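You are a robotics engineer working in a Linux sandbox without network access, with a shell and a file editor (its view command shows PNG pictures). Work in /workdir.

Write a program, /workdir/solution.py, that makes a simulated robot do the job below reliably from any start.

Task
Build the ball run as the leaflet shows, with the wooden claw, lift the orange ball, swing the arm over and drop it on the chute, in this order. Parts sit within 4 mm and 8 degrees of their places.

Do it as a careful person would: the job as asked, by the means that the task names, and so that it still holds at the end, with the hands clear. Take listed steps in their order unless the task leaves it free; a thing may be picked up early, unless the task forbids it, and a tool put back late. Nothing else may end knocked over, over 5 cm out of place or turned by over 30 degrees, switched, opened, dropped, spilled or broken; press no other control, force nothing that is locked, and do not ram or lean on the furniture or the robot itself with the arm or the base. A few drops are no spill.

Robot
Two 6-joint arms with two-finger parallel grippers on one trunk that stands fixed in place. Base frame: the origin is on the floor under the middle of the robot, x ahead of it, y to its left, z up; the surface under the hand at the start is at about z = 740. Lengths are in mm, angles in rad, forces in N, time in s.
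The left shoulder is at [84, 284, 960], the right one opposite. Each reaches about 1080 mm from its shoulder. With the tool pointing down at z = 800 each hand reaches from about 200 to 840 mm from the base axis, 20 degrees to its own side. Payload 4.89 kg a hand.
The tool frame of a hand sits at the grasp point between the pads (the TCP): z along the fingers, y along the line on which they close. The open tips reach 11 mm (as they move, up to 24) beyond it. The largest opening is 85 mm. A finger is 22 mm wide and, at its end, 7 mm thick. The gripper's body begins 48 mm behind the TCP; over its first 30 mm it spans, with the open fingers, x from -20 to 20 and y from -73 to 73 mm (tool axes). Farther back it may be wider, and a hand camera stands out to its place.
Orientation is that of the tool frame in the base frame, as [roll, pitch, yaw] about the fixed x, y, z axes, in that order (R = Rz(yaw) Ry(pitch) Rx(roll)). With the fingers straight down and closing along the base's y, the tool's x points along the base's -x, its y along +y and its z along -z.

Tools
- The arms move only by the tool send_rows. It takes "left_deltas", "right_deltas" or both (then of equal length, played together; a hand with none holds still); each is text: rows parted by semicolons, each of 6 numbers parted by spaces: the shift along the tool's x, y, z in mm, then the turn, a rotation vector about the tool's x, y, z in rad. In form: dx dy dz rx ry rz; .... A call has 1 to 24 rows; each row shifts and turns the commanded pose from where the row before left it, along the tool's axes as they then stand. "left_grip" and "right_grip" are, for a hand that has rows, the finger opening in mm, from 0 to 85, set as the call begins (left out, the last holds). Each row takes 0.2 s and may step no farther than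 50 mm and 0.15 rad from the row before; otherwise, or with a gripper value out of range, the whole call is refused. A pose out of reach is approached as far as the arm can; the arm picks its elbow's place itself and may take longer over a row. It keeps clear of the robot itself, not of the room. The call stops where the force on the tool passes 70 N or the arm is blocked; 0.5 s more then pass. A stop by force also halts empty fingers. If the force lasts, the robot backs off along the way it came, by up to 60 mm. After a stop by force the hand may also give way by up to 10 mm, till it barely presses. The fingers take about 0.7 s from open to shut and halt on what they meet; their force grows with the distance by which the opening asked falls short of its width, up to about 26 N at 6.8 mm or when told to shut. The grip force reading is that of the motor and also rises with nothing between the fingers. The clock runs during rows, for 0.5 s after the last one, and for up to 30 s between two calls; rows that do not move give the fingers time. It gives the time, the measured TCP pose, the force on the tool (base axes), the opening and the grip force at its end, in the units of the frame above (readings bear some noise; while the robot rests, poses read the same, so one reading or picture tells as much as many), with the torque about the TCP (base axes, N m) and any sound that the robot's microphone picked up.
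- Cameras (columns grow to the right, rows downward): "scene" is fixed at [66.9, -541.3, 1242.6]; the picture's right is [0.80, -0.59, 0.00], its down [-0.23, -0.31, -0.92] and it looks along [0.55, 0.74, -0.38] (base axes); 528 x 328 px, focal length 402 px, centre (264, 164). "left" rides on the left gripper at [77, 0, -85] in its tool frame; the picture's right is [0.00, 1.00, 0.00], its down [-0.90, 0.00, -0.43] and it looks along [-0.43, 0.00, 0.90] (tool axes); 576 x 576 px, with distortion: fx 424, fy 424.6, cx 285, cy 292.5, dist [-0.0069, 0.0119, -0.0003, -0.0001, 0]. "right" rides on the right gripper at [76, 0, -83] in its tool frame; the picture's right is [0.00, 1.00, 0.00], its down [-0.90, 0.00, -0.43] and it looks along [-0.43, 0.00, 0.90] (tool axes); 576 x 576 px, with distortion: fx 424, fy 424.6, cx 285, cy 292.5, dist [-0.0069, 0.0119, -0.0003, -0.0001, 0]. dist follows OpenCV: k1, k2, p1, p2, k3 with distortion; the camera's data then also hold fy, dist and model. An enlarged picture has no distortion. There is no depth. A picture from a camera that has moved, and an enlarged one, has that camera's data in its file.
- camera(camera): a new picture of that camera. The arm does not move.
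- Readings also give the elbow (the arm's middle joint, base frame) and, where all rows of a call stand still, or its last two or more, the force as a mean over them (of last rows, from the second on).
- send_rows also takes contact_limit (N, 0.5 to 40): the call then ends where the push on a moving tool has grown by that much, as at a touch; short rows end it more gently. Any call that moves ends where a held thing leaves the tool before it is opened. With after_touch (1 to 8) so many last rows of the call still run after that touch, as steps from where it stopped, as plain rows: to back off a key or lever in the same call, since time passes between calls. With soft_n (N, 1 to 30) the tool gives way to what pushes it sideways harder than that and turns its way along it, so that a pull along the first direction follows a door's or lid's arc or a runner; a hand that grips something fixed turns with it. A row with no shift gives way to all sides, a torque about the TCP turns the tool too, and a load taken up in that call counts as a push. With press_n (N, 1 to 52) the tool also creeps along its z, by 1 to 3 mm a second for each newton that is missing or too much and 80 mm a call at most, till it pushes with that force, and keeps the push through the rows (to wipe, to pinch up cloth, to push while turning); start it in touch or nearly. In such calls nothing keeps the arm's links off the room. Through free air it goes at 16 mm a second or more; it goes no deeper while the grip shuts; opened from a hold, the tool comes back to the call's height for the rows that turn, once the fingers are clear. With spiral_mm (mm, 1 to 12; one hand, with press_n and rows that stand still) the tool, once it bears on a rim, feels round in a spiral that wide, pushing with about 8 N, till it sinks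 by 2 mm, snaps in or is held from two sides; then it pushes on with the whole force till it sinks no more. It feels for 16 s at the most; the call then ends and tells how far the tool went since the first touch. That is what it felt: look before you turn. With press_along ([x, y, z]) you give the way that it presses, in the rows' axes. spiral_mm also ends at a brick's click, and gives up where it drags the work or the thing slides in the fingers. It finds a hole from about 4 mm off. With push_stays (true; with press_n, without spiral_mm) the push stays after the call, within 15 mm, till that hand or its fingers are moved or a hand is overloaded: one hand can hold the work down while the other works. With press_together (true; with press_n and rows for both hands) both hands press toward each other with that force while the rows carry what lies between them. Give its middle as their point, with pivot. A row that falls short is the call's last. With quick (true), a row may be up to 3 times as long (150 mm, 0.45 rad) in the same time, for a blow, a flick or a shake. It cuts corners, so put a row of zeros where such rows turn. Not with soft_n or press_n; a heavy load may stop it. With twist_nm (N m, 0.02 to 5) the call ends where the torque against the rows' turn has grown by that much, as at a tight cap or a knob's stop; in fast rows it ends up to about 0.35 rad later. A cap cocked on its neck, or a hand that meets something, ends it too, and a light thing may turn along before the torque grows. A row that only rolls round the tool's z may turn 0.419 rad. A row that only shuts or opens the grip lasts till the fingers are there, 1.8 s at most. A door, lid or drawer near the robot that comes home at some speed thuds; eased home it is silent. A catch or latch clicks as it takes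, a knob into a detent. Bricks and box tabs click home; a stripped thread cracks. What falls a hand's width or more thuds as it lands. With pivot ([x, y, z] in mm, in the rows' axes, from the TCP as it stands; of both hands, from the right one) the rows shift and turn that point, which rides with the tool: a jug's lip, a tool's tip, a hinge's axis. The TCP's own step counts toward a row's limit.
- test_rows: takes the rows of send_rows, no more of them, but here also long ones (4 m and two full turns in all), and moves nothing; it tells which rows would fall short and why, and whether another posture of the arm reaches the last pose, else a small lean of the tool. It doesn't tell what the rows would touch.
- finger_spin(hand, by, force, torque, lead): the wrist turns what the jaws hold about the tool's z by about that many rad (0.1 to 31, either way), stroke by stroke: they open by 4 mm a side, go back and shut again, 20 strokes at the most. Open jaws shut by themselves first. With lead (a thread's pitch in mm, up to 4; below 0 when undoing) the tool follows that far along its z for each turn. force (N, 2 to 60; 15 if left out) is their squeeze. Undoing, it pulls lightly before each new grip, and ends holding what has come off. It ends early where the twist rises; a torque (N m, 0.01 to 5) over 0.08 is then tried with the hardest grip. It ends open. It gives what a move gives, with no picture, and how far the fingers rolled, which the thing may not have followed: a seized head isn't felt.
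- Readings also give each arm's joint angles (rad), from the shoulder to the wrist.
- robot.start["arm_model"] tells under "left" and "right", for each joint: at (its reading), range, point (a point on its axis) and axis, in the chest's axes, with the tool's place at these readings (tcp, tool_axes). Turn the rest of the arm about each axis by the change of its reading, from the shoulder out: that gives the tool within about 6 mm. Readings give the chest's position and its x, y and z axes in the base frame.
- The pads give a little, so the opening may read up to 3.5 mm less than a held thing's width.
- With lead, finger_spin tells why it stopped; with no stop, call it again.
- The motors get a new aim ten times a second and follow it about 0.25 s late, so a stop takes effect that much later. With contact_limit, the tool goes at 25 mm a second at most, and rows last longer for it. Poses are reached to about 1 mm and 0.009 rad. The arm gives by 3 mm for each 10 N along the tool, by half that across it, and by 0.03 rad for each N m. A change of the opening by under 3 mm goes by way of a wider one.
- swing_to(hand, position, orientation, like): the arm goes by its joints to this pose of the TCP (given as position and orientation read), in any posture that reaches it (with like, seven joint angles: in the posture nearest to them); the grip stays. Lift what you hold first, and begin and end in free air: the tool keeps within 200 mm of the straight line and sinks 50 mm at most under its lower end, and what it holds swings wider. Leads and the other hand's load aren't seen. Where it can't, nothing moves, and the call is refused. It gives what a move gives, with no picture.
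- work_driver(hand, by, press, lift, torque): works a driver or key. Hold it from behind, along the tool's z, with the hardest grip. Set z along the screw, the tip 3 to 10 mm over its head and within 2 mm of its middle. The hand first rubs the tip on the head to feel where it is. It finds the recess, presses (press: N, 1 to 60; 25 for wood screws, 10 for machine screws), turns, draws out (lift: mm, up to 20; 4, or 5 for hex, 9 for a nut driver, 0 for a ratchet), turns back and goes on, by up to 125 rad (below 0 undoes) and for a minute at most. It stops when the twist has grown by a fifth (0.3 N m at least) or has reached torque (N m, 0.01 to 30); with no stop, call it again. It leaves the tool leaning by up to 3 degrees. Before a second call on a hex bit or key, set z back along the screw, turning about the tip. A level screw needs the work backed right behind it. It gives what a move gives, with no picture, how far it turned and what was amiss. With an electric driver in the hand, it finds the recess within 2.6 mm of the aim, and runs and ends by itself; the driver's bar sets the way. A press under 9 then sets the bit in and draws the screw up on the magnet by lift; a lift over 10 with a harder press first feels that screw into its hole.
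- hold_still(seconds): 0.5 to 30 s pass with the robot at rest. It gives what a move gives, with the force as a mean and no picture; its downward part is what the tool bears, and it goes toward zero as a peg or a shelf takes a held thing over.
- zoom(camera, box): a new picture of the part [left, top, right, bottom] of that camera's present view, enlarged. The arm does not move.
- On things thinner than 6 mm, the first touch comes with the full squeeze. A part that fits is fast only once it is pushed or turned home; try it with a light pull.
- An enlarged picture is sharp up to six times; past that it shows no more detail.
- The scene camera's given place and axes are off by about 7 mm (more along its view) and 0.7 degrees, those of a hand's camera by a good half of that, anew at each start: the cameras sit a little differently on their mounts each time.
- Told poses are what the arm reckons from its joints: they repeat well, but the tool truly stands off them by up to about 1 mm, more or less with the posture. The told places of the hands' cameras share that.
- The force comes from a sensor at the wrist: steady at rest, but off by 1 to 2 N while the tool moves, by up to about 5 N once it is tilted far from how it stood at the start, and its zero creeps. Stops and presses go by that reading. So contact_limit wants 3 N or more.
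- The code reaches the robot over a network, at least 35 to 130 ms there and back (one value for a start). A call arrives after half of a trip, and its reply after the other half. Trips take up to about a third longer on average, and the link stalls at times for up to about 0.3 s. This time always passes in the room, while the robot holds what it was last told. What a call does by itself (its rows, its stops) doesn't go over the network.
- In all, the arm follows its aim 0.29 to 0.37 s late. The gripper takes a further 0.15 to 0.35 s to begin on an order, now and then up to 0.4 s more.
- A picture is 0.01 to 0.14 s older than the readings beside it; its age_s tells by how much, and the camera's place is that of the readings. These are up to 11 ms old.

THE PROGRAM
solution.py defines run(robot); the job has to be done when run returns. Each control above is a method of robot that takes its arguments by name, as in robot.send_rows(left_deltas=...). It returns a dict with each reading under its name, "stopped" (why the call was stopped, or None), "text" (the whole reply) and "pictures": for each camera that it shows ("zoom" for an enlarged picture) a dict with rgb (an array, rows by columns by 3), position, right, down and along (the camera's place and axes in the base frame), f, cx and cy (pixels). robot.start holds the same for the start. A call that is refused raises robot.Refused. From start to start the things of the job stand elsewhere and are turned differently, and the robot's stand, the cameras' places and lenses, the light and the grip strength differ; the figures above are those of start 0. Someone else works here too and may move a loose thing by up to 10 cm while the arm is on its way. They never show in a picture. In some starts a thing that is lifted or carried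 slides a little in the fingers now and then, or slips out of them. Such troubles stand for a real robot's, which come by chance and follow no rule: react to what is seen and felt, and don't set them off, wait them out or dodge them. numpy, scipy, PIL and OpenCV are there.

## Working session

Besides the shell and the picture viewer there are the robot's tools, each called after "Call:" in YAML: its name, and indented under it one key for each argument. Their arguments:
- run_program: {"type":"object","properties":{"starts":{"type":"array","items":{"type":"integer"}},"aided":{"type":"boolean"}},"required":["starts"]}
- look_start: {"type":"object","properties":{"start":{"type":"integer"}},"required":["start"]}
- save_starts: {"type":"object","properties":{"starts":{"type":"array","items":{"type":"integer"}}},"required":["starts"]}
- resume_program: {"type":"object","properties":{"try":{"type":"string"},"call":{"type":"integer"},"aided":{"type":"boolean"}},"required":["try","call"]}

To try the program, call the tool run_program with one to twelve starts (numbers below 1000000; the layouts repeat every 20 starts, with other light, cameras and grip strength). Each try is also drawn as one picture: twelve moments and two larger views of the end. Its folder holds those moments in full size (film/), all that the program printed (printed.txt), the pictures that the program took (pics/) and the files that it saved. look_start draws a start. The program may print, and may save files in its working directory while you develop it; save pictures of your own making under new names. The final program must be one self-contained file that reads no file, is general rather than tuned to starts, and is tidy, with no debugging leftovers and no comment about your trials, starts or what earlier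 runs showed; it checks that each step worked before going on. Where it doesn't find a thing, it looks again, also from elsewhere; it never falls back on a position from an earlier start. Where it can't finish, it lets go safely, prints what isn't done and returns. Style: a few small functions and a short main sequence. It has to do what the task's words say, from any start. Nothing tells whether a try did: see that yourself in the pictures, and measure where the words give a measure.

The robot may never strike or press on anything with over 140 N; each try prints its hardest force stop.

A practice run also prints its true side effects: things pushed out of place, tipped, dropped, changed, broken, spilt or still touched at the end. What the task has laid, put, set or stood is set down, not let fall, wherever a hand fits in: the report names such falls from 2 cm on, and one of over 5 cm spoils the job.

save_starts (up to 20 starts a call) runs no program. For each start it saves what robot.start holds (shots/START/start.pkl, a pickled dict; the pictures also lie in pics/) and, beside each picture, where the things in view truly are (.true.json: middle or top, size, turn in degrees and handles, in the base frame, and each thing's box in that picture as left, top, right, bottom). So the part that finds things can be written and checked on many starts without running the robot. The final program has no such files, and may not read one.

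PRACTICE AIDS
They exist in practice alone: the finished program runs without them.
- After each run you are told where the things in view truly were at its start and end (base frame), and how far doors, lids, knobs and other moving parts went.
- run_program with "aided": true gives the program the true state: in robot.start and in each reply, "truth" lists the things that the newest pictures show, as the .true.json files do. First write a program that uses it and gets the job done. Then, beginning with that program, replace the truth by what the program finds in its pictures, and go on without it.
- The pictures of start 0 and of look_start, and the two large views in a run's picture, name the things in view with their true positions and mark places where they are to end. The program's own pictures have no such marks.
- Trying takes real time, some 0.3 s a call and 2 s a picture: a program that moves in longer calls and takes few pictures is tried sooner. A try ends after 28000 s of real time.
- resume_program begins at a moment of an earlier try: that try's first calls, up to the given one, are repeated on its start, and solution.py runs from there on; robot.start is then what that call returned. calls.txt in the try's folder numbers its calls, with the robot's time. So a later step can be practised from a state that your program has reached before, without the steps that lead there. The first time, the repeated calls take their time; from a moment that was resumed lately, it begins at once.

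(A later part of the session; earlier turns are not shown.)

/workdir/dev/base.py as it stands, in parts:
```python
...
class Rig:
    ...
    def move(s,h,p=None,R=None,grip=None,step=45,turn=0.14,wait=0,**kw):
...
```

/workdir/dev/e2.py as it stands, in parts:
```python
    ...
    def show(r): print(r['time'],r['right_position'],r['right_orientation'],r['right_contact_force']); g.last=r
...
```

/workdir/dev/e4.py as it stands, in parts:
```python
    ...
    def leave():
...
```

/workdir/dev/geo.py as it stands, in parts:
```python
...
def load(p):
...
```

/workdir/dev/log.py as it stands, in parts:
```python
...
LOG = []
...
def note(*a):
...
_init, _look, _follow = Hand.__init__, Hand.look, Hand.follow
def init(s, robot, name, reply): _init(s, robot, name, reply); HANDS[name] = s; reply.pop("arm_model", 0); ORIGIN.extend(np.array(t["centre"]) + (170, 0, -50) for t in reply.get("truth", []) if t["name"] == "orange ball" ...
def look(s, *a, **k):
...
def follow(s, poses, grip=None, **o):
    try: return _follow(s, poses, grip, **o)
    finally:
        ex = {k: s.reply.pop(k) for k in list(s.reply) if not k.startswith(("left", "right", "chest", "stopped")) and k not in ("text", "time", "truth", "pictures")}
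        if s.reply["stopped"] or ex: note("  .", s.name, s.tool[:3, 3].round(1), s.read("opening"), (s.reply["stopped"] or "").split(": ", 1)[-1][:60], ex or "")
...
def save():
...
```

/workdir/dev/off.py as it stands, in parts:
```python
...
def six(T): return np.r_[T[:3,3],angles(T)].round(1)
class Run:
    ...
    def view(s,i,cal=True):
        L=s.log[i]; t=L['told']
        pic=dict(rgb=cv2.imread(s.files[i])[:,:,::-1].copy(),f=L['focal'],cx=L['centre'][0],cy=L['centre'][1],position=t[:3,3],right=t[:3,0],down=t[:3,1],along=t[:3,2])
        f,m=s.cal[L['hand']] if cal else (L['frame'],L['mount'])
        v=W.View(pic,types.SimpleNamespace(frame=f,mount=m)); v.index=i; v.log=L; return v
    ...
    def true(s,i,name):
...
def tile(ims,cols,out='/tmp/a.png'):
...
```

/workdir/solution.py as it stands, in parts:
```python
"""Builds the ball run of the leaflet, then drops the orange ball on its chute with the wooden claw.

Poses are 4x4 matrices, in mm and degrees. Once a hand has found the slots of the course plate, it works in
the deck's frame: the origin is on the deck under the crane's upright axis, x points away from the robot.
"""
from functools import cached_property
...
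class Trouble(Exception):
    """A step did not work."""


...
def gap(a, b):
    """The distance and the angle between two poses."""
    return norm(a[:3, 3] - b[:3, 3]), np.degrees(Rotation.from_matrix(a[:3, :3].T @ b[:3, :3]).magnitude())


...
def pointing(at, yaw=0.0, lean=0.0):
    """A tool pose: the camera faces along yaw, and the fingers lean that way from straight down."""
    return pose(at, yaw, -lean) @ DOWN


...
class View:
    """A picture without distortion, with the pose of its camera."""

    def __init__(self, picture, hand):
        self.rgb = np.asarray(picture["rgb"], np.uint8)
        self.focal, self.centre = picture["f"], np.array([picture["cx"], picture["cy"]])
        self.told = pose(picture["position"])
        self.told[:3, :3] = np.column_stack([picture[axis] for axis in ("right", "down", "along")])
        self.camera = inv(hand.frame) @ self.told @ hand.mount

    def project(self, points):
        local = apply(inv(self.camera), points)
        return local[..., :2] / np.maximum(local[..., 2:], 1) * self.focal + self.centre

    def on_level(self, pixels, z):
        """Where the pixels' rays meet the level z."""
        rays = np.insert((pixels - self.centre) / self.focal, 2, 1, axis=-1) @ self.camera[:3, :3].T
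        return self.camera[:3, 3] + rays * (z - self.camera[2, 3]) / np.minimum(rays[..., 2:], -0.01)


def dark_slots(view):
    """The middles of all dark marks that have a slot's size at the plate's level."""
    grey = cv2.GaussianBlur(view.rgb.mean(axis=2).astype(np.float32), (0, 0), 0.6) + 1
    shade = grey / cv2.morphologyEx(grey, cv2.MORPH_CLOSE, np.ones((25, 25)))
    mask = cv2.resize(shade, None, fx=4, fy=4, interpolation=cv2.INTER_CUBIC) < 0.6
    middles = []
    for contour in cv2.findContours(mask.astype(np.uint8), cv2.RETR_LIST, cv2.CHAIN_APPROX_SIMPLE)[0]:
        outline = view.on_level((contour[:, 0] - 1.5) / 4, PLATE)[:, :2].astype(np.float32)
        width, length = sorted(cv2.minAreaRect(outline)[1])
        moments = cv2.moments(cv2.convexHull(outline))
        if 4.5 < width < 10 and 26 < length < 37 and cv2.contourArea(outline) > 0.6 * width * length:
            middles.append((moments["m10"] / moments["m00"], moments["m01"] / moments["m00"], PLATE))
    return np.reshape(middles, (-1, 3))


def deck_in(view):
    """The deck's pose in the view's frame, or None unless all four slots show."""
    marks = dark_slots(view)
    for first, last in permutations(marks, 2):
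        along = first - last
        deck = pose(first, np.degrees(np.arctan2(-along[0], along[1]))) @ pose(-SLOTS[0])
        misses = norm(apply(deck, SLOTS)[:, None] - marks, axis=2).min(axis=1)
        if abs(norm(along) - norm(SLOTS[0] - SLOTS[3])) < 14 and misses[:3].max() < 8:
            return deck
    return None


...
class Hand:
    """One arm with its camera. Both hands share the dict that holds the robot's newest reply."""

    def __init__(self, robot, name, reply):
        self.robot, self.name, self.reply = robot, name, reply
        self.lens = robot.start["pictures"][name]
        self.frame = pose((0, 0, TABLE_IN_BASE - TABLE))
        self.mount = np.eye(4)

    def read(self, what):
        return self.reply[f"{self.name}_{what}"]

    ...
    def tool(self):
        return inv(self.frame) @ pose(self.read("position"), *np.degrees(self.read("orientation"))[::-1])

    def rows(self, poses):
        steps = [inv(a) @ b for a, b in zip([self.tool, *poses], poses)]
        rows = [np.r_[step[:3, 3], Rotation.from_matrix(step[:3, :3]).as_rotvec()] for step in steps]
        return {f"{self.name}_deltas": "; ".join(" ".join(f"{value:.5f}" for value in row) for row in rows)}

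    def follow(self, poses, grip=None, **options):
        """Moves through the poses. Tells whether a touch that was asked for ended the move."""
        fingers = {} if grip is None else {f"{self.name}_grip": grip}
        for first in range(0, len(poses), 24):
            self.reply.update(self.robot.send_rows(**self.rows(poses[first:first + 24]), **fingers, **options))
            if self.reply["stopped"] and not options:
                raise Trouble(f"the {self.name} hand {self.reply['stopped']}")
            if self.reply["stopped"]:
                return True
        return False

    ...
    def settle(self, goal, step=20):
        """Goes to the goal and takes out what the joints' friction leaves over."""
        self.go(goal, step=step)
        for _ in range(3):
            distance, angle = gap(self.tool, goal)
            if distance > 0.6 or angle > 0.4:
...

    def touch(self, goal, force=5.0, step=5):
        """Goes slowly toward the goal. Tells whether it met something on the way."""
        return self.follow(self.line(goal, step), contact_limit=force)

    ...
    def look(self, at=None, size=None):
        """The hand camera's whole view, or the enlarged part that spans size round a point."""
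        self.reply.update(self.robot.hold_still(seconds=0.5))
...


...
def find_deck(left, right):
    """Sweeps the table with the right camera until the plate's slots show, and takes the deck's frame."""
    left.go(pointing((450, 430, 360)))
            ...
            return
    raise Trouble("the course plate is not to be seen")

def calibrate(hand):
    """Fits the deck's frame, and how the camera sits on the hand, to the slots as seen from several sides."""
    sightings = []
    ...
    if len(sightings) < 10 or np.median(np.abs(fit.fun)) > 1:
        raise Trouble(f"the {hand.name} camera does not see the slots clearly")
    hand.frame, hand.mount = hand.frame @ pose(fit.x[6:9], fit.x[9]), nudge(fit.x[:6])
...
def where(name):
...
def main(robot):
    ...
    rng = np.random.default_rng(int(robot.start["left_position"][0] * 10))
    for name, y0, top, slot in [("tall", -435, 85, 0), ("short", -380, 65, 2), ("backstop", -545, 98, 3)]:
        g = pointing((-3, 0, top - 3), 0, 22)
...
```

View /tmp/a.png

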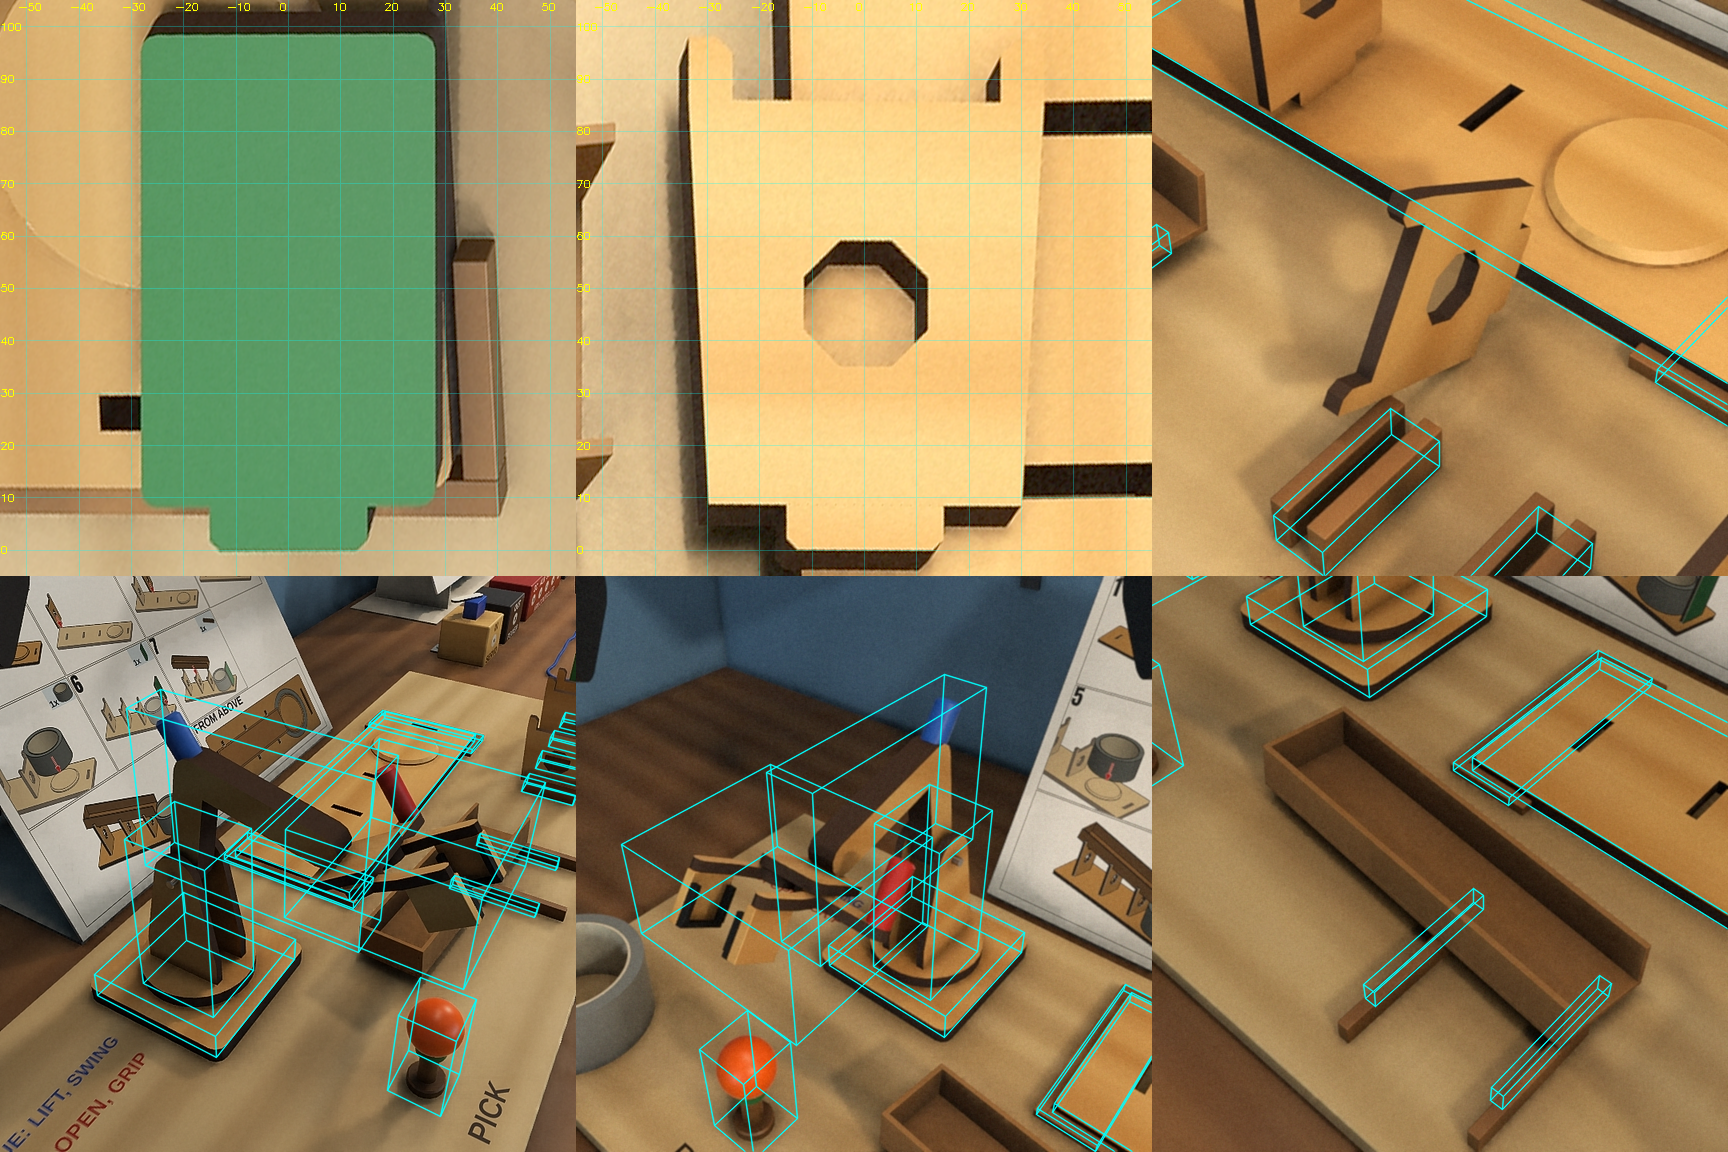

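```bash
cd /workdir && cat > work.py <<'EOF'
"""Builds the ball run of the leaflet, then drops the orange ball on its chute with the wooden claw.

Poses are 4x4 matrices, in mm and degrees. Once a hand has found the slots of the course plate, it works in
the deck's frame: the origin is on the deck under the crane's upright axis, x points away from the robot.
"""
from collections import namedtuple
from functools import cached_property
from itertools import permutations, product

import cv2
import numpy as np
from numpy.linalg import inv, norm
from scipy.optimize import least_squares
from scipy.spatial.transform import Rotation

RANDOM = np.random.default_rng(0)


class Trouble(Exception):
    """A step did not work."""


# ---------------------------------------------------------------- poses

def matrices(sixes):
    """The poses for rows of x, y, z, yaw, pitch and roll."""
    rows = np.reshape(sixes, (-1, 6))
    poses = np.tile(np.eye(4), (len(rows), 1, 1))
    poses[:, :3, :3] = Rotation.from_euler("ZYX", rows[:, 3:], degrees=True).as_matrix()
    poses[:, :3, 3] = rows[:, :3]
    return poses.reshape(*np.shape(sixes)[:-1], 4, 4)


def pose(at=(0, 0, 0), yaw=0.0, pitch=0.0, roll=0.0):
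    return matrices([*at, yaw, pitch, roll])


def angles(matrix):
    return Rotation.from_matrix(matrix[:3, :3]).as_euler("ZYX", degrees=True)


def apply(matrix, points):
    return np.asarray(points, float) @ matrix[:3, :3].T + matrix[:3, 3]


def gap(a, b):
    """The distance and the angle between two poses."""
    return norm(a[:3, 3] - b[:3, 3]), np.degrees(Rotation.from_matrix(a[:3, :3].T @ b[:3, :3]).magnitude())


def within(a, b, distance, angle):
    return bool(np.all(np.less(gap(a, b), (distance, angle))))


DOWN = np.diag([-1.0, 1.0, -1.0, 1.0])


def pointing(at, yaw=0.0, lean=0.0):
    """A tool pose: the camera faces along yaw, and the fingers lean that way from straight down."""
    return pose(at, yaw, -lean) @ DOWN


def raised(matrix, by):
    return pose((0, 0, by)) @ matrix


def backed(tool, by):
    return tool @ pose((0, 0, -by))


def line(start, goal, step):
    """The tool poses of an eased straight way that never winds the wrist past half a turn."""
    first, last = (np.r_[tool[:3, 3], angles(tool @ DOWN)] for tool in (start, goal))
    length = max(norm((last - first)[:3]) / step, np.abs(last - first)[3:].sum() / 8)
    shares = (1 - np.cos(np.linspace(0, np.pi, int(length * np.pi / 2) + 2)[1:, None])) / 2
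    return matrices(first + (last - first) * shares) @ DOWN


# ---------------------------------------------------------------- the kit

TABLE_IN_BASE = 740.0
TABLE, PLATE = -14.0, 9.0
SLOTS = np.array([(0, y, PLATE) for y in (-165, -235, -305, -436)])
RACK = np.array([(-155, y, 0) for y in (-435, -490, -380, -545)])
FIXTURES = [  # ranges in x, y and z
    ((-900, 900), (-1500, 900), (-200, TABLE)), ((-235, 85), (-600, 200), (-200, 0)),  # table, deck
    ((-55, 55), (-450, -130), (-20, PLATE)), ((-33, 33), (-408, -342), (-20, 14)),  # plate, disc
    ((-62, 62), (-457, -410), (-20, 6)), ((-62, 62), (-170, -123), (-20, 6)),  # the plate's fence
    *(((-180, -130), (y - 11.5, y + 11.5), (-20, 14)) for y in RACK[:, 1]),
    *(((-200, -110), (y - 3, y + 3), (-20, 6)) for y in (-190, -260)),  # rests for the chute
    ((-55, 55), (-55, 55), (-20, 18)), ((-30, 30), (-25, 25), (0, 125)),  # foot and post of the crane
    ((-125, 25), (-12, 12), (130, 210)), ((-190, -95), (-60, 42), (135, 185)),  # its boom and claw
    ((-190, -150), (-20, 20), (0, 70)), ((105, 300), (-430, 70), (-20, 270)),  # ball on its tee, leaflet
    ((55, 330), (-675, -385), (276, 296)), ((85, 330), (-650, -420), (296, 420)),  # shelves and what is on them
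    ((55, 330), (70, 360), (276, 296)), ((85, 330), (100, 340), (296, 420))]
RIDGE, GROOVE, CURVE = (1, 2, 0), (2, 2, 0), (1, 1, 0)

# The tool's pose on the part, the width held, the opening to come with, and how much farther to feel for the ground.
Grasp = namedtuple("Grasp", "tool width opening feel cost")


def prism(outline, length, place, smooth=False):
    """Samples of the edges of an outline, given anticlockwise, drawn out along z.

    Each holds its point, its direction, its two faces' normals, and how many of these face a camera that sees it.
    """
    up = np.array([0, 0, length / 2])
    corners = np.insert(np.array(outline, float), 2, 0, axis=1)
    normals = np.cross(np.roll(corners, -1, axis=0) - corners, up)
    samples = []
    for a, b, before, side in zip(corners, np.roll(corners, -1, axis=0), np.roll(normals, 1, axis=0), normals):
        kind = CURVE if smooth else RIDGE if np.cross(before, side)[2] > 0 else GROOVE
        for start, end, *faces in [(a + up, b + up, side, up, RIDGE), (a - up, b - up, side, -up, RIDGE),
                                   (a - up, a + up, side, before, kind)]:
            count = int(norm(end - start) / 3 + 0.7)
            samples += [(start + (end - start) * (k + 0.5) / count, (end - start) / norm(end - start), *faces)
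                        for k in range(count)]
    samples = np.array(samples)
    samples[:, :4] = samples[:, :4] @ place[:3, :3].T
    samples[:, 0] += place[:3, 3]
    return samples


def circle(radius, corners=32):
    turns = (np.arange(corners) + 0.5) * 2 * np.pi / corners
    return radius * np.c_[np.cos(turns), np.sin(turns)]


def mirrored(half):
    return [*half, *((-x, y) for x, y in half[::-1])]


class Part:
    """A part of the run, with its frame in its middle."""

    turns = (0,)  # the yaws at which it is the same
    rounding = 0

    def __init__(self, name, place, edges):
        self.name, self.place, self.edges = name, place, RANDOM.permutation(np.concatenate(edges))
        self.points = self.edges[:, 0]
        self.half = np.abs(self.points).max(axis=0)
        spread = (self.points ** 2).mean(axis=0)
        self.play = np.r_[1, 1, 1, np.degrees((spread.sum() - spread[::-1]) ** -0.5)]  # what moves its edges by 1 mm

    def twins(self, at):
        return [at @ pose(yaw=turn) for turn in self.turns]


class Board(Part):
    """A trestle or the backstop: a 6 mm board with a tab at its foot."""

    turns = (0, 180)
    rests = [pose(), pose(roll=90), pose((0, 0, 12), roll=90), pose(roll=65), pose(roll=115), pose(roll=30)]
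    lookalikes = [pose(), pose(roll=180)]
    depth = 8.5

    def __init__(self, name, slot, height, notch):
        self.top = height / 2 - notch
        self.width = 64 if notch else 56
        side = [(30, 8.5), (33.8, height), (28.8, height), (25.8, height - 3), (25.8, height - notch)] if notch else \
            [(26, 8.5), (28, 10.5), (28, height - 2), (26, height)]
        edges = [prism(mirrored([(13, 0), (15, 2), (15, 8.5), *side]), 6, pose((0, 0, -height / 2), roll=90))]
        if notch:
            edges.append(prism(circle(13, 8)[::-1], 6, pose((0, 0, -1.8), roll=90)))
        super().__init__(name, pose(slot + (0, 0, height / 2 - self.depth)), edges)

    def grasps(self):
        for yaw, lean in product((0, 180), (22, 8, 36, 50, -10, -30, -50)):
            yield Grasp(pose(yaw=yaw) @ pointing((-3, 0, self.top - 3), 0, lean), 6, 20, 0, abs(lean - 22) / 10)
        for yaw, tilt, z, spare in product((0, 180), np.radians((20, 32, 45)), (8, 22, -8), (14, 8)):
            by_edges = (0, 2.3 - 18 * np.cos(tilt) - 11 * np.sin(tilt), z)
            for side in (-1, 1):
                tool = pose(yaw=yaw) @ pointing(by_edges, 90 * side, (90 - np.degrees(tilt)) * side)
                yield Grasp(tool, self.width, self.width + spare, 8, 4 + 8 * tilt + abs(z - 8) / 20 - spare / 6)


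class Roll(Part):
    turns = range(0, 360, 15)
    rests = [pose()]
    lookalikes = [pose()]
    rounding = 48
    depth = 5

    def __init__(self):
        walls = [prism(outline, 48, pose(), smooth=True) for outline in (circle(48.1), circle(38.7)[::-1])]
        super().__init__("tape roll", pose((0, -375, PLATE + 24)), walls)
        self.play[3] = 0

    def grasps(self):
        for yaw, side, lean in product(self.turns, (-43, 43), (0, 15)):
            yield Grasp(pose(yaw=yaw) @ pointing((-lean / 6, side, 18), 0, lean), 11, 32, 0, lean / 5)


class Chute(Part):
    """Its x points to the open end."""

    rests = [pose(), pose((0, 0, -12), pitch=14), pose((0, 0, -12), pitch=-14), pose((0, 0, -14))]
    lookalikes = [pose(), pose(yaw=180)]
    depth = 12

    def __init__(self):
        channel = prism(mirrored([(25, -25), (25, 0), (22, 0), (22, -22)]), 200, pose((0, 0, 16.5), 90, 0, 90))
        end_wall = prism(mirrored([(25, -25), (25, 0)]), 3, pose((-98.5, 0, 16.5), 90, 0, 90))
        place = pose((0, -245, 99.8), -90, 8.13) @ pose((0, 0, -16.5))
        super().__init__("chute", place, [channel[channel[:, 0, 0] > -97], end_wall])

    def grasps(self):
        for x, side, yaw, lean in product((22, 32, -45, 84), (-23.5, 23.5), (0, 180), (0, -12, 12, -25, 25)):
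            yield Grasp(pointing((x, side, 22.5), yaw, lean), 3, 20, 0, abs(x - 22) / 25 + abs(lean) / 25)


PARTS = [Board("tall trestle", SLOTS[0], 97.5, 12), Board("middle trestle", SLOTS[1], 87.5, 12),
         Board("short trestle", SLOTS[2], 77.5, 12), Roll(), Board("backstop", SLOTS[3], 98.5, 0), Chute()]


# ---------------------------------------------------------------- pictures

CAMERA = np.array([[0, -0.9026, -0.4305, 77], [1, 0, 0, 0], [0, -0.4305, 0.9026, -84], [0, 0, 0, 1]])
DIRECTIONS = 12


class View:
    """A picture without distortion, with the pose of its camera."""

    def __init__(self, picture, hand):
        self.rgb = np.asarray(picture["rgb"], np.uint8)
        self.focal, self.centre = picture["f"], np.array([picture["cx"], picture["cy"]])
        self.told = pose(picture["position"])
        self.told[:3, :3] = np.column_stack([picture[axis] for axis in ("right", "down", "along")])
        self.camera = inv(hand.frame) @ self.told @ hand.mount

    def project(self, points):
        local = apply(inv(self.camera), points)
        return local[..., :2] / np.maximum(local[..., 2:], 1) * self.focal + self.centre

    def on_level(self, pixels, z):
        """Where the pixels' rays meet the level z."""
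        rays = np.insert((pixels - self.centre) / self.focal, 2, 1, axis=-1) @ self.camera[:3, :3].T
        return self.camera[:3, 3] + rays * (z - self.camera[2, 3]) / np.minimum(rays[..., 2:], -0.01)

    @cached_property
    def edges(self):
        """Thin edges, from 0 to 1 by their contrast, in one layer for each of the DIRECTIONS."""
        image = cv2.GaussianBlur(np.sqrt(self.rgb + np.float32(8)), (0, 0), 0.8) @ np.float32([0.4, 0.4, 0.2])
        du, dv = (cv2.Sobel(image, -1, *order) for order in ((1, 0), (0, 1)))
        ridge = cv2.Canny(np.int16(du * 100), np.int16(dv * 100), 40, 70, L2gradient=True) > 0
        du, dv = du[ridge], dv[ridge]
        turns = np.arctan2(du, -dv) - np.arange(DIRECTIONS)[:, None] * np.pi / DIRECTIONS
        layers = np.zeros((DIRECTIONS, *image.shape), np.float32)
        layers[:, ridge] = np.cos(turns) ** 20 * np.tanh(np.hypot(du, dv) / 1.5)
        return layers

    def nearness(self, blur):
        """For each direction, how much nearer each pixel is to such an edge than its surroundings are."""
        near = [np.minimum(cv2.GaussianBlur(layer, (0, 0), blur) * blur * 2.5, 1.1) for layer in self.edges]
        return np.array([layer - cv2.blur(layer, (int(blur * 6) * 2 + 1,) * 2) for layer in near])


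def dark_slots(view):
    """The middles of all dark marks that have a slot's size at the plate's level."""
    grey = cv2.GaussianBlur(view.rgb.mean(axis=2).astype(np.float32), (0, 0), 0.6) + 1
    shade = grey / cv2.morphologyEx(grey, cv2.MORPH_CLOSE, np.ones((25, 25)))
    mask = cv2.resize(shade, None, fx=4, fy=4, interpolation=cv2.INTER_CUBIC) < 0.6
    middles = []
    for contour in cv2.findContours(mask.astype(np.uint8), cv2.RETR_LIST, cv2.CHAIN_APPROX_SIMPLE)[0]:
        outline = view.on_level((contour[:, 0] - 1.5) / 4, PLATE)[:, :2].astype(np.float32)
        width, length = sorted(cv2.minAreaRect(outline)[1])
        moments = cv2.moments(cv2.convexHull(outline))
        if 4.5 < width < 10 and 26 < length < 37 and cv2.contourArea(outline) > 0.6 * width * length:
            middles.append((moments["m10"] / moments["m00"], moments["m01"] / moments["m00"], PLATE))
    return np.reshape(middles, (-1, 3))


def deck_in(view):
    """The deck's pose in the view's frame, or None unless all four slots show."""
    marks = dark_slots(view)
    for first, last in permutations(marks, 2):
        along = first - last
        deck = pose(first, np.degrees(np.arctan2(-along[0], along[1]))) @ pose(-SLOTS[0])
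        misses = norm(apply(deck, SLOTS)[:, None] - marks, axis=2).min(axis=1)
        if abs(norm(along) - norm(SLOTS[0] - SLOTS[3])) < 14 and misses[:3].max() < 8:
            return deck
    return None


# ---------------------------------------------------------------- matching parts to pictures

Match = namedtuple("Match", "support pose")


def support(edges, poses, view, nearness):
    """For each pose, the share of the edges that the view bears out."""
    local = np.float32(inv(view.camera) @ poses)
    turn, shift = local[:, :3, :3], local[:, :3, 3:]
    point, direction, *faces, kind = np.float32(edges).transpose(1, 2, 0)
    (x, y, z), (dx, dy, dz) = (turn @ point + shift).swapaxes(0, 1), (turn @ direction).swapaxes(0, 1)
    eye = -(turn * shift).sum(axis=1)
    facing = sum(eye @ normal > (point * normal).sum(axis=0) for normal in faces)
    u, v = x / np.maximum(z, 1), y / np.maximum(z, 1)
    du, dv = dx - u * dz, dy - v * dz
    layer = np.int32(np.arctan2(dv, du) * (DIRECTIONS / np.pi) + DIRECTIONS + 0.5) % DIRECTIONS
    column, row = (np.int32(w * view.focal + float(centre + 0.5)) for w, centre in zip((u, v), view.centre))
    inside = (np.minimum(column, row) >= 0) & (np.maximum(column, row) < len(view.rgb))
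    weight = np.sqrt(du * du + dv * dv) * ((facing >= kind[0]) & (facing <= kind[1]))
    borne = nearness[layer, row * inside, column * inside] * inside
    return (borne * weight).sum(axis=1) / (weight.sum(axis=1) + 1)


def scorer(part, views, near, blur, taken):
    """A function that rates poses of the part, forgiving misses of about blur. Taken spots hold other parts."""
    edges = part.edges[:int(100 + 250 / blur)]
    fields = [view.nearness(max(blur * view.focal / norm(view.camera[:3, 3] - near), 1.0)) for view in views]

    def score(poses):
        chunks = np.array_split(poses.reshape(-1, 4, 4), poses.size // 16000 + 1)
        shares = [np.concatenate([support(edges, chunk, *pair) for chunk in chunks]) for pair in zip(views, fields)]
        clashes = sum(norm(poses[..., :3, 3] - spot, axis=-1) < 18 for spot in taken)
        return np.mean(shares, axis=0).reshape(poses.shape[:-2]) - clashes
    return score


def climb(part, views, poses, taken=()):
    """Lets each pose climb to where the views bear it out, ever more sharply, and gives the best."""
    for blur in (4, 2.5, 1.5, 0.9, 0.5):
        score = scorer(part, views, poses[0, :3, 3], blur, taken)
        for spread in (1.5, 1.2, 1, 0.8, 0.6, 0.5):
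            steps = RANDOM.normal(0, blur * spread, (len(poses), 48, 6)) * part.play
            best = np.argsort(-score(poses[:, None] @ matrices(steps)))[:, :5, None]
            poses = poses @ matrices(np.take_along_axis(steps, best, axis=1).mean(axis=1))
        poses = poses[np.argsort(-score(poses))[:len(poses) // 2 + 6]]
    return Match(float(score(poses[0])), poses[0])


def refine(part, views, guess, lookalikes=(np.eye(4),)):
    scatter = matrices(RANDOM.normal(0, 1, (16, 6)) * np.r_[part.half / 8, 4, 4, 4] * np.minimum(part.play, 1))
    return climb(part, views, np.concatenate([guess @ other @ scatter for other in lookalikes]))


def search(part, views, near, rests, taken):
    """Tries the part all round a point, in each of the ways that it may rest."""
    steps = np.arange(-220, 221, 9)
    spots = matrices([(near[0] + x, near[1] + y, 0, 0, 0, 0) for x, y in product(steps, steps) if near[0] + x < 100])
    score, found = scorer(part, views, near, 5, taken), []
    for rest, yaw in product(rests, range(0, 360, 12)):
        poses = spots @ pose((0, 0, 3 - (part.points @ rest[2, :3]).min()), yaw) @ rest
        shares = score(poses).reshape(-1, len(steps))
        peaks = np.ravel(shares == cv2.dilate(shares, np.ones((3, 3))))
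        found += zip(shares.ravel()[peaks], poses[peaks])
    return climb(part, views, np.array([at for _, at in sorted(found, key=lambda pair: -pair[0])[:240]]), taken)


# ---------------------------------------------------------------- hands

def gripper_balls(opening):
    """Balls (x, y, z, radius) that stand for the gripper, its camera and the wrist."""
    pad = opening / 2
    tip = np.sqrt(57 ** 2 - (pad - 5.5) ** 2) - 32.5
    finger = [(x, pad + 3.5, tip - z, 4) for x, z in product((-7.5, 0, 7.5), (4, 11, 19, 27))]
    finger += [(0, pad + 6, tip - 36, 11), (0, pad + 17, tip - 52, 16), (0, pad / 2 + 34, -52, 19),
               (0, 50, -76, 22), (0, 18, -68, 20)]
    body = [(0, 0, -112, 42), (77, 0, -95, 27), (45, 0, -115, 25), (-50, 0, -115, 27), (0, 0, -160, 45),
            (0, 0, -205, 50), (0, 0, -250, 58)]
    return np.array([*finger, *(np.multiply(finger, (1, -1, 1, 1))), *body])


class Hand:
    """One arm with its camera. Both hands share the dict that holds the robot's newest reply."""

    def __init__(self, robot, name, reply):
        self.robot, self.name, self.reply = robot, name, reply
        self.side = 1 if name == "left" else -1
        self.lens = robot.start["pictures"][name]
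        self.shoulder = np.add(robot.start["chest position"], robot.start["arm_model"][name]["point"][0])
        self.frame = pose((0, 0, TABLE_IN_BASE - TABLE))
        self.mount = np.eye(4)

    def read(self, what):
        return self.reply[f"{self.name}_{what}"]

    @property
    def tool(self):
        return inv(self.frame) @ pose(self.read("position"), *np.degrees(self.read("orientation"))[::-1])

    def strain(self, tools):
        """How awkward each tool pose is for this arm; infinite where it is out of reach."""
        fingers = tools[..., :3, 2]
        wrist = tools[..., :3, 3] - 242 * fingers - apply(inv(self.frame), self.shoulder)
        heading = np.arctan2(wrist[..., 1], wrist[..., 0])
        heading += self.side * np.arcsin(133 / np.maximum(norm(wrist[..., :2], axis=-1), 133))
        across = np.stack([-np.sin(heading), np.cos(heading), 0 * heading], axis=-1)
        bend = norm(np.cross(fingers, across), axis=-1)
        link = np.cross(fingers, across) / bend[..., None]
        reach = norm(wrist - 100 * link + self.side * 133 * across, axis=-1)
        twist = np.maximum((link * tools[..., :3, 0]).sum(axis=-1), tools[..., 0, 0])
        possible = (reach > 200) & (reach < 800) & (bend > 0.3) & (twist < 0.9) & (fingers[..., 2] < -0.25)
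        return np.where(possible, 3 * (1 + fingers[..., 2]) + (1 + twist) ** 2 / 2, np.inf)

    def rows(self, poses):
        steps = [inv(a) @ b for a, b in zip([self.tool, *poses], poses)]
        rows = [np.r_[step[:3, 3], Rotation.from_matrix(step[:3, :3]).as_rotvec()] for step in steps]
        return {f"{self.name}_deltas": "; ".join(" ".join(f"{value:.5f}" for value in row) for row in rows)}

    def follow(self, poses, grip=None, **options):
        """Moves through the poses. Tells whether a touch that was asked for ended the move."""
        fingers = {} if grip is None else {f"{self.name}_grip": grip}
        for first in range(0, len(poses), 24):
            self.reply.update(self.robot.send_rows(**self.rows(poses[first:first + 24]), **fingers, **options))
            if self.reply["stopped"] and not options:
                raise Trouble(f"the {self.name} hand {self.reply['stopped']}")
            if self.reply["stopped"]:
                return True
        return False

    def go(self, goal, grip=None, step=45):
        self.follow(line(self.tool, goal, step), grip)
        if not within(self.tool, goal, 10, 4):
            raise Trouble(f"the {self.name} hand fell short")

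    def settle(self, goal):
        """Goes to the goal and takes out what the joints' friction leaves over."""
        self.go(goal, step=20)
        for _ in range(3):
            if not within(self.tool, goal, 0.6, 0.4):
                self.follow([goal] * 2)

    def touch(self, goal, force=5.0, step=5):
        """Goes slowly toward the goal. Tells whether it met something on the way."""
        return self.follow(line(self.tool, goal, step), contact_limit=force)

    def grip(self, opening):
        self.follow([self.tool] * 3, opening)

    def holds(self, width):
        return self.read("opening") > 1 and abs(self.read("opening") - width) < 4.5

    def look(self, at=None, size=None):
        """The hand camera's whole view, or the enlarged part that spans size round a point."""
        self.reply.update(self.robot.hold_still(seconds=0.5))
        side = len(self.lens["rgb"])
        middle, half = np.full(2, side / 2), side / 2
        if size is not None:
            local = apply(inv(self.tool @ CAMERA @ self.mount), at)
            scale = self.lens["f"] / max(local[2], 1)
            half = np.clip(size / 2 * scale, side / 12, half)
            middle = np.clip(local[:2] * scale + (self.lens["cx"], self.lens["cy"]), half, side - half)
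        box = [int(edge) for edge in (*middle - half, *middle + half)]
        return View(self.robot.zoom(camera=self.name, box=box)["pictures"]["zoom"], self)

    def vantage(self, at, swing=0):
        """The tool pose, high up and on this hand's own side, from which it watches a point."""
        offset, y_range = ((-170, 294, 0), (-200, 330)) if self.side > 0 else ((-260, -218, 0), (-680, -120))
        x, y, _ = at + apply(pose(yaw=swing), offset)
        eye = np.array([np.clip(x, -360, -130), np.clip(y, *y_range), 390])
        x, y, z = at - eye
        lean = np.degrees(np.arctan2(np.hypot(x, y), -z)) - 21
        return pointing(eye, np.degrees(np.arctan2(y, x)), lean) @ pose(-CAMERA[:3, 3])


# ---------------------------------------------------------------- finding the deck

REST = {"left": pointing((-230, 190, 330), -20, 10), "right": pointing((-280, -560, 300), 20, 15)}
PLATE_VIEWS = {
    "right": [pointing((-120, -290, 260)), pointing((-90, -240, 250), -45, 8),
              pointing((-190, -290, 180), 0, 32), pointing((-90, -380, 240), 70, 12)],
    "left": [pointing((-190, -150, 260), -30), pointing((-70, -130, 280), -85, 15),
             pointing((-190, -200, 210), -35, 35), pointing((-220, -330, 220), 25, 25)]}


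def find_deck(left, right):
    """Sweeps the table with the right camera until the plate's slots show, and takes the deck's frame."""
    left.go(pointing((450, 430, 360)))
    for x, y in product((480, 360, 580), (-130, -330, 60)):
        right.go(pointing((x, y, 380), 0, 22))
        deck = deck_in(right.look())
        if deck is not None:
            left.frame = right.frame = right.frame @ deck
            return
    raise Trouble("the course plate is not to be seen")


def calibrate(hand):
    """Fits the deck's frame, and how the camera sits on the hand, to the slots as seen from several sides."""
    sightings = []
    for tool in PLATE_VIEWS[hand.name]:
        hand.go(tool)
        view = hand.look(SLOTS.mean(axis=0), 380)
        sightings += [(view, slot, view.project(mark)) for slot, mark in product(SLOTS, dark_slots(view))
                      if norm(slot - mark) < 30]

    def misses(fit):
        for view, _, _ in sightings:
            view.camera = inv(hand.frame @ pose(fit[6:9], fit[9])) @ view.told @ matrices(fit[:6])
        pixels = [view.project(slot) - pixel for view, slot, pixel in sightings]
        return np.r_[np.ravel(pixels), fit[:3] / 15, fit[3:6] / 1.5, fit[8] / 6]

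    fit = least_squares(misses, np.zeros(10), loss="soft_l1", f_scale=0.6)
    if len(sightings) < 10 or np.median(np.abs(fit.fun)) > 1:
        raise Trouble(f"the {hand.name} camera does not see the slots clearly")
    hand.frame, hand.mount = hand.frame @ pose(fit.x[6:9], fit.x[9]), matrices(fit.x[:6])
    note("calib", hand.name, len(sightings), np.std(fit.fun), fit.x[:6], six(hand.frame)[:4])


# ---------------------------------------------------------------- the bench

class Bench:
    """The two hands, and where each part was last seen."""

    def __init__(self, robot):
        reply = dict(robot.start)
        self.hands = self.left, self.right = Hand(robot, "left", reply), Hand(robot, "right", reply)
        self.seen = {}

    def clearance(self, tools, balls, without=None):
        """For each tool pose, how near the balls that ride with it come to a fixture or a part."""
        boxes = [(pose(np.mean(box, axis=1)), np.ptp(box, axis=1) / 2, 0) for box in FIXTURES]
        boxes += [(at, part.half, part.rounding) for part, at in self.seen.items() if part is not without]
        centres = (tools[..., :3, :3] @ balls[:, :3].T + tools[..., :3, 3:]).swapaxes(-1, -2)
        least = np.inf
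        for at, half, rounding in boxes:
            x, y, z = (np.abs(apply(inv(at), centres.reshape(-1, 3))) - half + (rounding, rounding, 0)).T
            flat = np.hypot(x.clip(0), y.clip(0)) + np.maximum(x, y).clip(None, 0) - rounding
            least = np.minimum(least, np.hypot(flat.clip(0), z.clip(0)) + np.maximum(flat, z).clip(None, 0))
        return (least.reshape(centres.shape[:-1]) - balls[:, 3]).min(axis=-1)

    def travel(self, hand, goal, grip=None, load=None):
        """Takes the shortest clear way to the goal: up, across or along a free lane, and down."""
        start, balls = hand.tool, gripper_balls(grip or hand.read("opening"))
        if load:
            balls = np.r_[balls, np.insert(apply(inv(start) @ self.seen[load], load.points[:150]), 3, 5, axis=1)]
        needed = min(10, self.clearance(np.array([start, goal]), balls, load).min() - 1)
        for way in sorted(ways(start, goal), key=lambda way: sum(gap(*leg)[0] for leg in zip(way, way[1:]))):
            poses = np.concatenate([line(*leg, 15) for leg in zip(way, way[1:])])
            if self.clearance(poses, balls, load).min() > needed and np.isfinite(hand.strain(poses)).all():
                for stop in way[1:]:
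                    if not within(hand.tool, stop, 3, 1):
                        hand.go(stop, grip, 30 if load else 45)
                return
        raise Trouble(f"the {hand.name} hand has no clear way")

    def watch(self, at, size=None, swing=0):
        """Both hands look at a point. The one that moves outward goes first."""
        for hand in sorted(self.hands, key=lambda hand: hand.side * (hand.tool - hand.vantage(at, swing))[1, 3]):
            self.travel(hand, hand.vantage(at, swing), 85)
        return [hand.look(at, size) for hand in self.hands]


def ways(start, goal):
    for rise, lane in product(range(0, 220, 20), (None, -75, -320)):
        over = [raised(tool, max(start[2, 3], goal[2, 3]) + rise - tool[2, 3]) for tool in (start, goal)]
        aside = [] if lane is None else [pose((lane - tool[0, 3], 0, 0)) @ tool for tool in over]
        yield [start, over[0], *aside, over[1], goal]


# ---------------------------------------------------------------- building

CLEARLY_SEEN = 0.2
SEARCH_SPOTS = np.array([(-170, -220, 20), (-170, 110, 20), (-130, -470, 20)])
STAGING_SPOTS = [(-310, -130, TABLE), (-310, -240, TABLE), (-310, -40, TABLE), (-360, -160, TABLE), (-150, -120, 0)]


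def inspect(bench, part, guess, swing=0):
    """Looks closely at where the part may be. Tells whether it is there, and notes just where."""
    views = bench.watch(guess[:3, 3], 2 * norm(part.half) + 50, swing)
    match = refine(part, views, guess, part.lookalikes)
    note("inspect", part.name, views[0].index, match.support, six(match.pose), true(part.name))
    if match.support > CLEARLY_SEEN:
        bench.seen[part] = match.pose
    return match.support > CLEARLY_SEEN


def locate(bench, part):
    """Finds the part: where it was last seen, else round there, else anywhere, looking from several sides."""
    last = bench.seen.pop(part, None)
    if last is not None and inspect(bench, part, last):
        return
    spots = SEARCH_SPOTS if last is None else [np.r_[last[:2, 3], 20], *SEARCH_SPOTS]
    for swing, spot in product((0, 30, -30), spots):
        rests = part.rests + [matrices(RANDOM.uniform(-180, 180, 6) * (0, 0, 0, 0, 0.5, 1)) for _ in range(abs(swing) // 3)]
        match = search(part, bench.watch(spot, None, swing), spot, rests, [at[:3, 3] for at in bench.seen.values()])
        note("search", part.name, spot, match.support, six(match.pose))
        if match.support > CLEARLY_SEEN * 0.8 and inspect(bench, part, match.pose, swing):
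            return
    raise Trouble(f"the {part.name} is not to be seen")


def handling_cost(bench, hand, part, grasp, places):
    """For each place of the part, what it costs to hold it there, to come and to leave."""
    tools = np.array(places) @ grasp.tool
    around = np.array([tools, raised(tools, 25), *(backed(tools, by) for by in (20, 45, 70, 130))])
    room = bench.clearance(around, gripper_balls(grasp.opening), part).min(axis=0)
    return np.where(room > 1, hand.strain(around).max(axis=0) + (8 - room).clip(0) / 3, np.inf)


def plan(bench, part):
    """The best hand, grasp and destination: the part's place, or else a spot from where it can be taken anew."""
    at, options = bench.seen[part], []
    staging = [pose((x, y, z + part.half[2]), yaw) for (x, y, z), yaw in product(STAGING_SPOTS, range(0, 360, 45))]
    direct = [(grasp, handling_cost(bench, bench.right, part, grasp, part.twins(part.place))) for grasp in part.grasps()]
    direct = [(grasp, costs) for grasp, costs in direct if np.isfinite(costs.min())]
    if at[1, 3] < 45:
        options = [(grasp.cost + costs.min() + handling_cost(bench, bench.right, part, grasp, [at])[0],
                    bench.right, grasp, part.twins(part.place)[costs.argmin()]) for grasp, costs in direct]
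    if not any(np.isfinite(option[0]) for option in options):
        hand = bench.left if at[1, 3] > -60 else bench.right
        onward = np.min([grasp.cost + costs.min() + handling_cost(bench, bench.right, part, grasp, staging)
                         for grasp, costs in direct] or [np.full(len(staging), np.inf)], axis=0)
        outline = np.insert(part.points[:150], 3, 0, axis=1)
        onward[bench.clearance(raised(np.array(staging), 12), outline, part) < 10] = np.inf
        for grasp in part.grasps():
            costs = handling_cost(bench, hand, part, grasp, [at, *staging])
            costs = grasp.cost + costs[0] + costs[1:] + onward
            options.append((costs.min(), hand, grasp, staging[costs.argmin()]))
    cost, *choice = min(options, key=lambda option: option[0])
    if not np.isfinite(cost):
        raise Trouble(f"no grasp fits the {part.name}")
    note("plan", cost, choice[0].name, six(at @ choice[1].tool @ DOWN), "->", six(choice[2] @ choice[1].tool @ DOWN))
    return choice


def pick(bench, hand, part, grasp):
    """Takes the part, if a last look shows it still there, and lifts it free. Gives its pose in the tool."""
    at = bench.seen[part]
    bench.travel(hand, backed(at @ grasp.tool, 130), grasp.opening)
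    hand.go(backed(at @ grasp.tool, 45), step=30)
    match = refine(part, [each.look(at[:3, 3], 2 * norm(part.half) + 50) for each in bench.hands], at)
    note(" before", len(LOG) - 2, match.support, six(match.pose), true(part.name))
    if match.support < CLEARLY_SEEN * 0.6 or not within(match.pose, at, 5, 6):
        raise Trouble(f"the {part.name} has been moved")
    tool = at @ grasp.tool
    if hand.touch(backed(tool, -grasp.feel), 4):
        if not within(hand.tool, tool, 5 + grasp.feel, 5):
            raise Trouble(f"the fingers met something on their way to the {part.name}")
        hand.go(backed(hand.tool, 3.5))
    hand.grip(0)
    note(" grip", hand.read("opening"), true(part.name))
    if not hand.holds(grasp.width):
        raise Trouble(f"the fingers missed the {part.name}")
    hold = inv(hand.tool) @ at
    hand.go(raised(hand.tool, 25), step=12)
    bench.seen[part] = hand.tool @ hold
    return hold


def lower(hand, part, tool, fitting):
    """Sets the held part down. Where it has to fit in and bears too early, it feels round for the way."""
    hand.settle(raised(tool, part.depth + 4))
    hand.touch(raised(tool, -4 if fitting else -10), 4, 2)
    note(" touch", six(inv(tool @ DOWN) @ hand.tool @ DOWN), true(part.name))
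    if fitting and hand.tool[2, 3] > tool[2, 3] + 2.5:
        hand.follow([hand.tool] * 3, press_n=6, spiral_mm=4, press_along=list(-hand.tool[2, :3]))
        note(" spiral", hand.tool[:3, 3] - tool[:3, 3], true(part.name))


def let_go(hand, opening):
    hand.grip(opening)
    hand.go(backed(hand.tool, 70), step=20)


def shift(bench, part):
    """Carries the part to its place or to a staging spot, and looks how it hangs before setting it down."""
    hand, grasp, goal = plan(bench, part)
    other = bench.right if hand is bench.left else bench.left
    spots = [bench.seen[part][:3, 3], goal[:3, 3]]
    bench.travel(other, other.vantage(spots[0]), 85)
    try:
        hold = pick(bench, hand, part, grasp)
        bench.travel(other, other.vantage(max(spots, key=lambda spot: other.side * spot[1])))
        bench.travel(hand, raised(goal @ inv(hold), part.depth + 18), load=part)
        bench.travel(other, other.vantage(spots[1]))
        if not hand.holds(grasp.width):
            raise Trouble(f"the {part.name} slipped out")
        at = bench.seen[part] = hand.tool @ hold
        match = refine(part, [each.look(at[:3, 3], 2 * norm(part.half) + 50) for each in bench.hands], at)
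        note(" held", len(LOG) - 2, match.support, six(match.pose), "was", six(at), true(part.name))
        if match.support > CLEARLY_SEEN * 0.6:
            hold = inv(hand.tool) @ match.pose
        lower(hand, part, goal @ inv(hold), fitting=gap(goal, part.place)[0] < 1)
        bench.seen[part] = goal
    except Trouble:
        if hand.holds(grasp.width):
            hand.touch(raised(hand.tool, -150), 4)
        else:
            hand.touch(raised(hand.tool, 1))
        raise
    finally:
        let_go(hand, grasp.opening)


def fit(bench, part):
    """Works on the part until it is seen to sit in its place."""
    for _ in range(9):
        locate(bench, part)
        if any(within(bench.seen[part], place, 3.3, 6) for place in part.twins(part.place)):
            return
        try:
            shift(bench, part)
        except Trouble as trouble:
            note("TROUBLE", trouble, true(part.name))
    raise Trouble(f"the {part.name} would not go into its place")


def survey(bench):
    """Finds the deck, tunes both cameras on it and finds the parts that lie about."""
    find_deck(*bench.hands)
    for hand, other in permutations(bench.hands[::-1]):
        other.go(REST[other.name])
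        calibrate(hand)
    boards = [part for part in PARTS if isinstance(part, Board)]
    bench.seen = {part: raised(pose(spot), part.half[2]) for part, spot in zip(boards, RACK)}
    for part in PARTS[::-1]:
        if part not in boards:
            locate(bench, part)
EOF
cat > dev/t3.py <<'EOF'
def run(robot):
    try:
        bench = Bench(robot); survey(bench)
        for part in PARTS: fit(bench, part)
    except Trouble as e: note("GAVE UP", e); print(e)
    finally: save()
EOF
cat work.py dev/log.py dev/t3.py > solution.py
cat > /tmp/p3.py <<'EOF'
import sys,time,json; sys.path.insert(0,'/workdir/dev')
from off import *
W.note=lambda *a: print('   ',*a); W.six=six
for s in map(int,sys.argv[1:]):
    T={}
    for f in glob.glob('/workdir/shots/%d/pics/*.true.json'%s):
        for t in json.load(open(f))['things']: T[t['name']]=t
    O=np.array(T['orange ball']['centre'])+(170,0,-50)
    b=Bench(types.SimpleNamespace(start=pickle.load(open('/workdir/shots/%d/start.pkl'%s,'rb'))))
    for h in b.hands: h.frame=pose(O)
    boards=[p for p in PARTS if isinstance(p,Board)]
    b.seen={p:raised(pose(q),p.half[2]) for p,q in zip(boards,RACK)}
    b.seen[PARTS[3]]=pose(T['cloth tape roll']['centre']-O); b.seen[PARTS[5]]=pose(T['long card chute']['centre']-O,T['long card chute']['yaw'])
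    print(s,O,[[float(h.strain(h.vantage(np.array(q),w)[None])[0].round(1)) for h in b.hands for w in (0,30,-30)] for q in [(-155,-545,40),(0,-165,50),(-350,200,0),(-350,-200,0)]])
    for p in PARTS:
        t=time.time()
        h,g,d=plan(b,p); b.seen[p]=d
        if gap(d,p.place)[0]>1: h,g,d=plan(b,p); b.seen[p]=d
        if time.time()-t>1: print('   time %.1f'%(time.time()-t))
EOF
python /tmp/p3.py 7 13
```

```text
7 [885. 130. 754.] [[0.5, 0.5, inf, 0.2, 0.2, 0.1], [0.4, 0.3, 0.5, 0.3, 0.5, 0.3], [0.6, 0.6, 0.7, 0.6, 0.6, 0.6], [0.6, 0.4, 0.7, 0.5, 0.8, 0.4]]
    plan 0.4421990636350262 right [-158.  -435.    82.5    0.   -22.     0. ] -> [  -3. -165.   83.    0.  -22.    0.]
    plan 0.8628811205992355 right [-158.  -490.    72.5    0.   -22.     0. ] -> [  -3. -235.   73.    0.  -22.    0.]
    plan 0.4421990636350262 right [-158.  -380.    62.5    0.   -22.     0. ] -> [  -3. -305.   63.    0.  -22.    0.]
    plan 0.047499548387288294 left [-189.  190.   42.    0.    0.    0.] -> [-310.    3.   28.    0.    0.    0.]
    plan 0.04673163440882598 right [-298.9  -81.5   28.    15.     0.     0. ] -> [ -30.4 -405.4   51.   -45.     0.     0. ]
   time 4.4
    plan 0.4421990636350262 right [-158.  -545.    95.5    0.   -22.     0. ] -> [  -3. -436.   96.    0.  -22.    0.]
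    plan 0.9310853976575788 right [-149.7 -189.4   40.5   84.     0.     0. ] -> [ -23.5 -267.6  102.6   90.    -8.1    0. ]
13 [685. 130. 754.] [[0.5, 0.5, 0.8, 0.4, 0.4, 0.1], [0.4, 0.3, 0.5, 0.3, 0.5, 0.3], [0.8, 0.8, 0.9, 0.6, 0.6, 0.6], [0.6, 0.4, 0.7, 0.5, 1.0, 0.4]]
    plan 0.44358421008090043 right [-158.  -435.    82.5    0.   -22.     0. ] -> [  -3. -165.   83.    0.  -22.    0.]
    plan 0.8628811205992355 right [-158.  -490.    72.5    0.   -22.     0. ] -> [  -3. -235.   73.    0.  -22.    0.]
    plan 0.4421990636350262 right [-158.  -380.    62.5    0.   -22.     0. ] -> [  -3. -305.   63.    0.  -22.    0.]
    plan 0.049554131636891346 left [-131.1  169.5   40.   -15.     0.     0. ] -> [-161.1 -161.5   42.   -15.     0.     0. ]
    plan 0.04767540567699789 right [-138.9 -161.5   42.    15.     0.     0. ] -> [ -30.4 -405.4   51.   -45.     0.     0. ]
   time 4.2
    plan 0.4421990636350262 right [-158.  -545.    95.5    0.   -22.     0. ] -> [  -3. -436.   96.    0.  -22.    0.]
    plan 1.0838562435095598 right [-271.3   -1.2   30.5   93.     0.     0. ] -> [ -23.5 -267.6  102.6   90.    -8.1    0. ]
```

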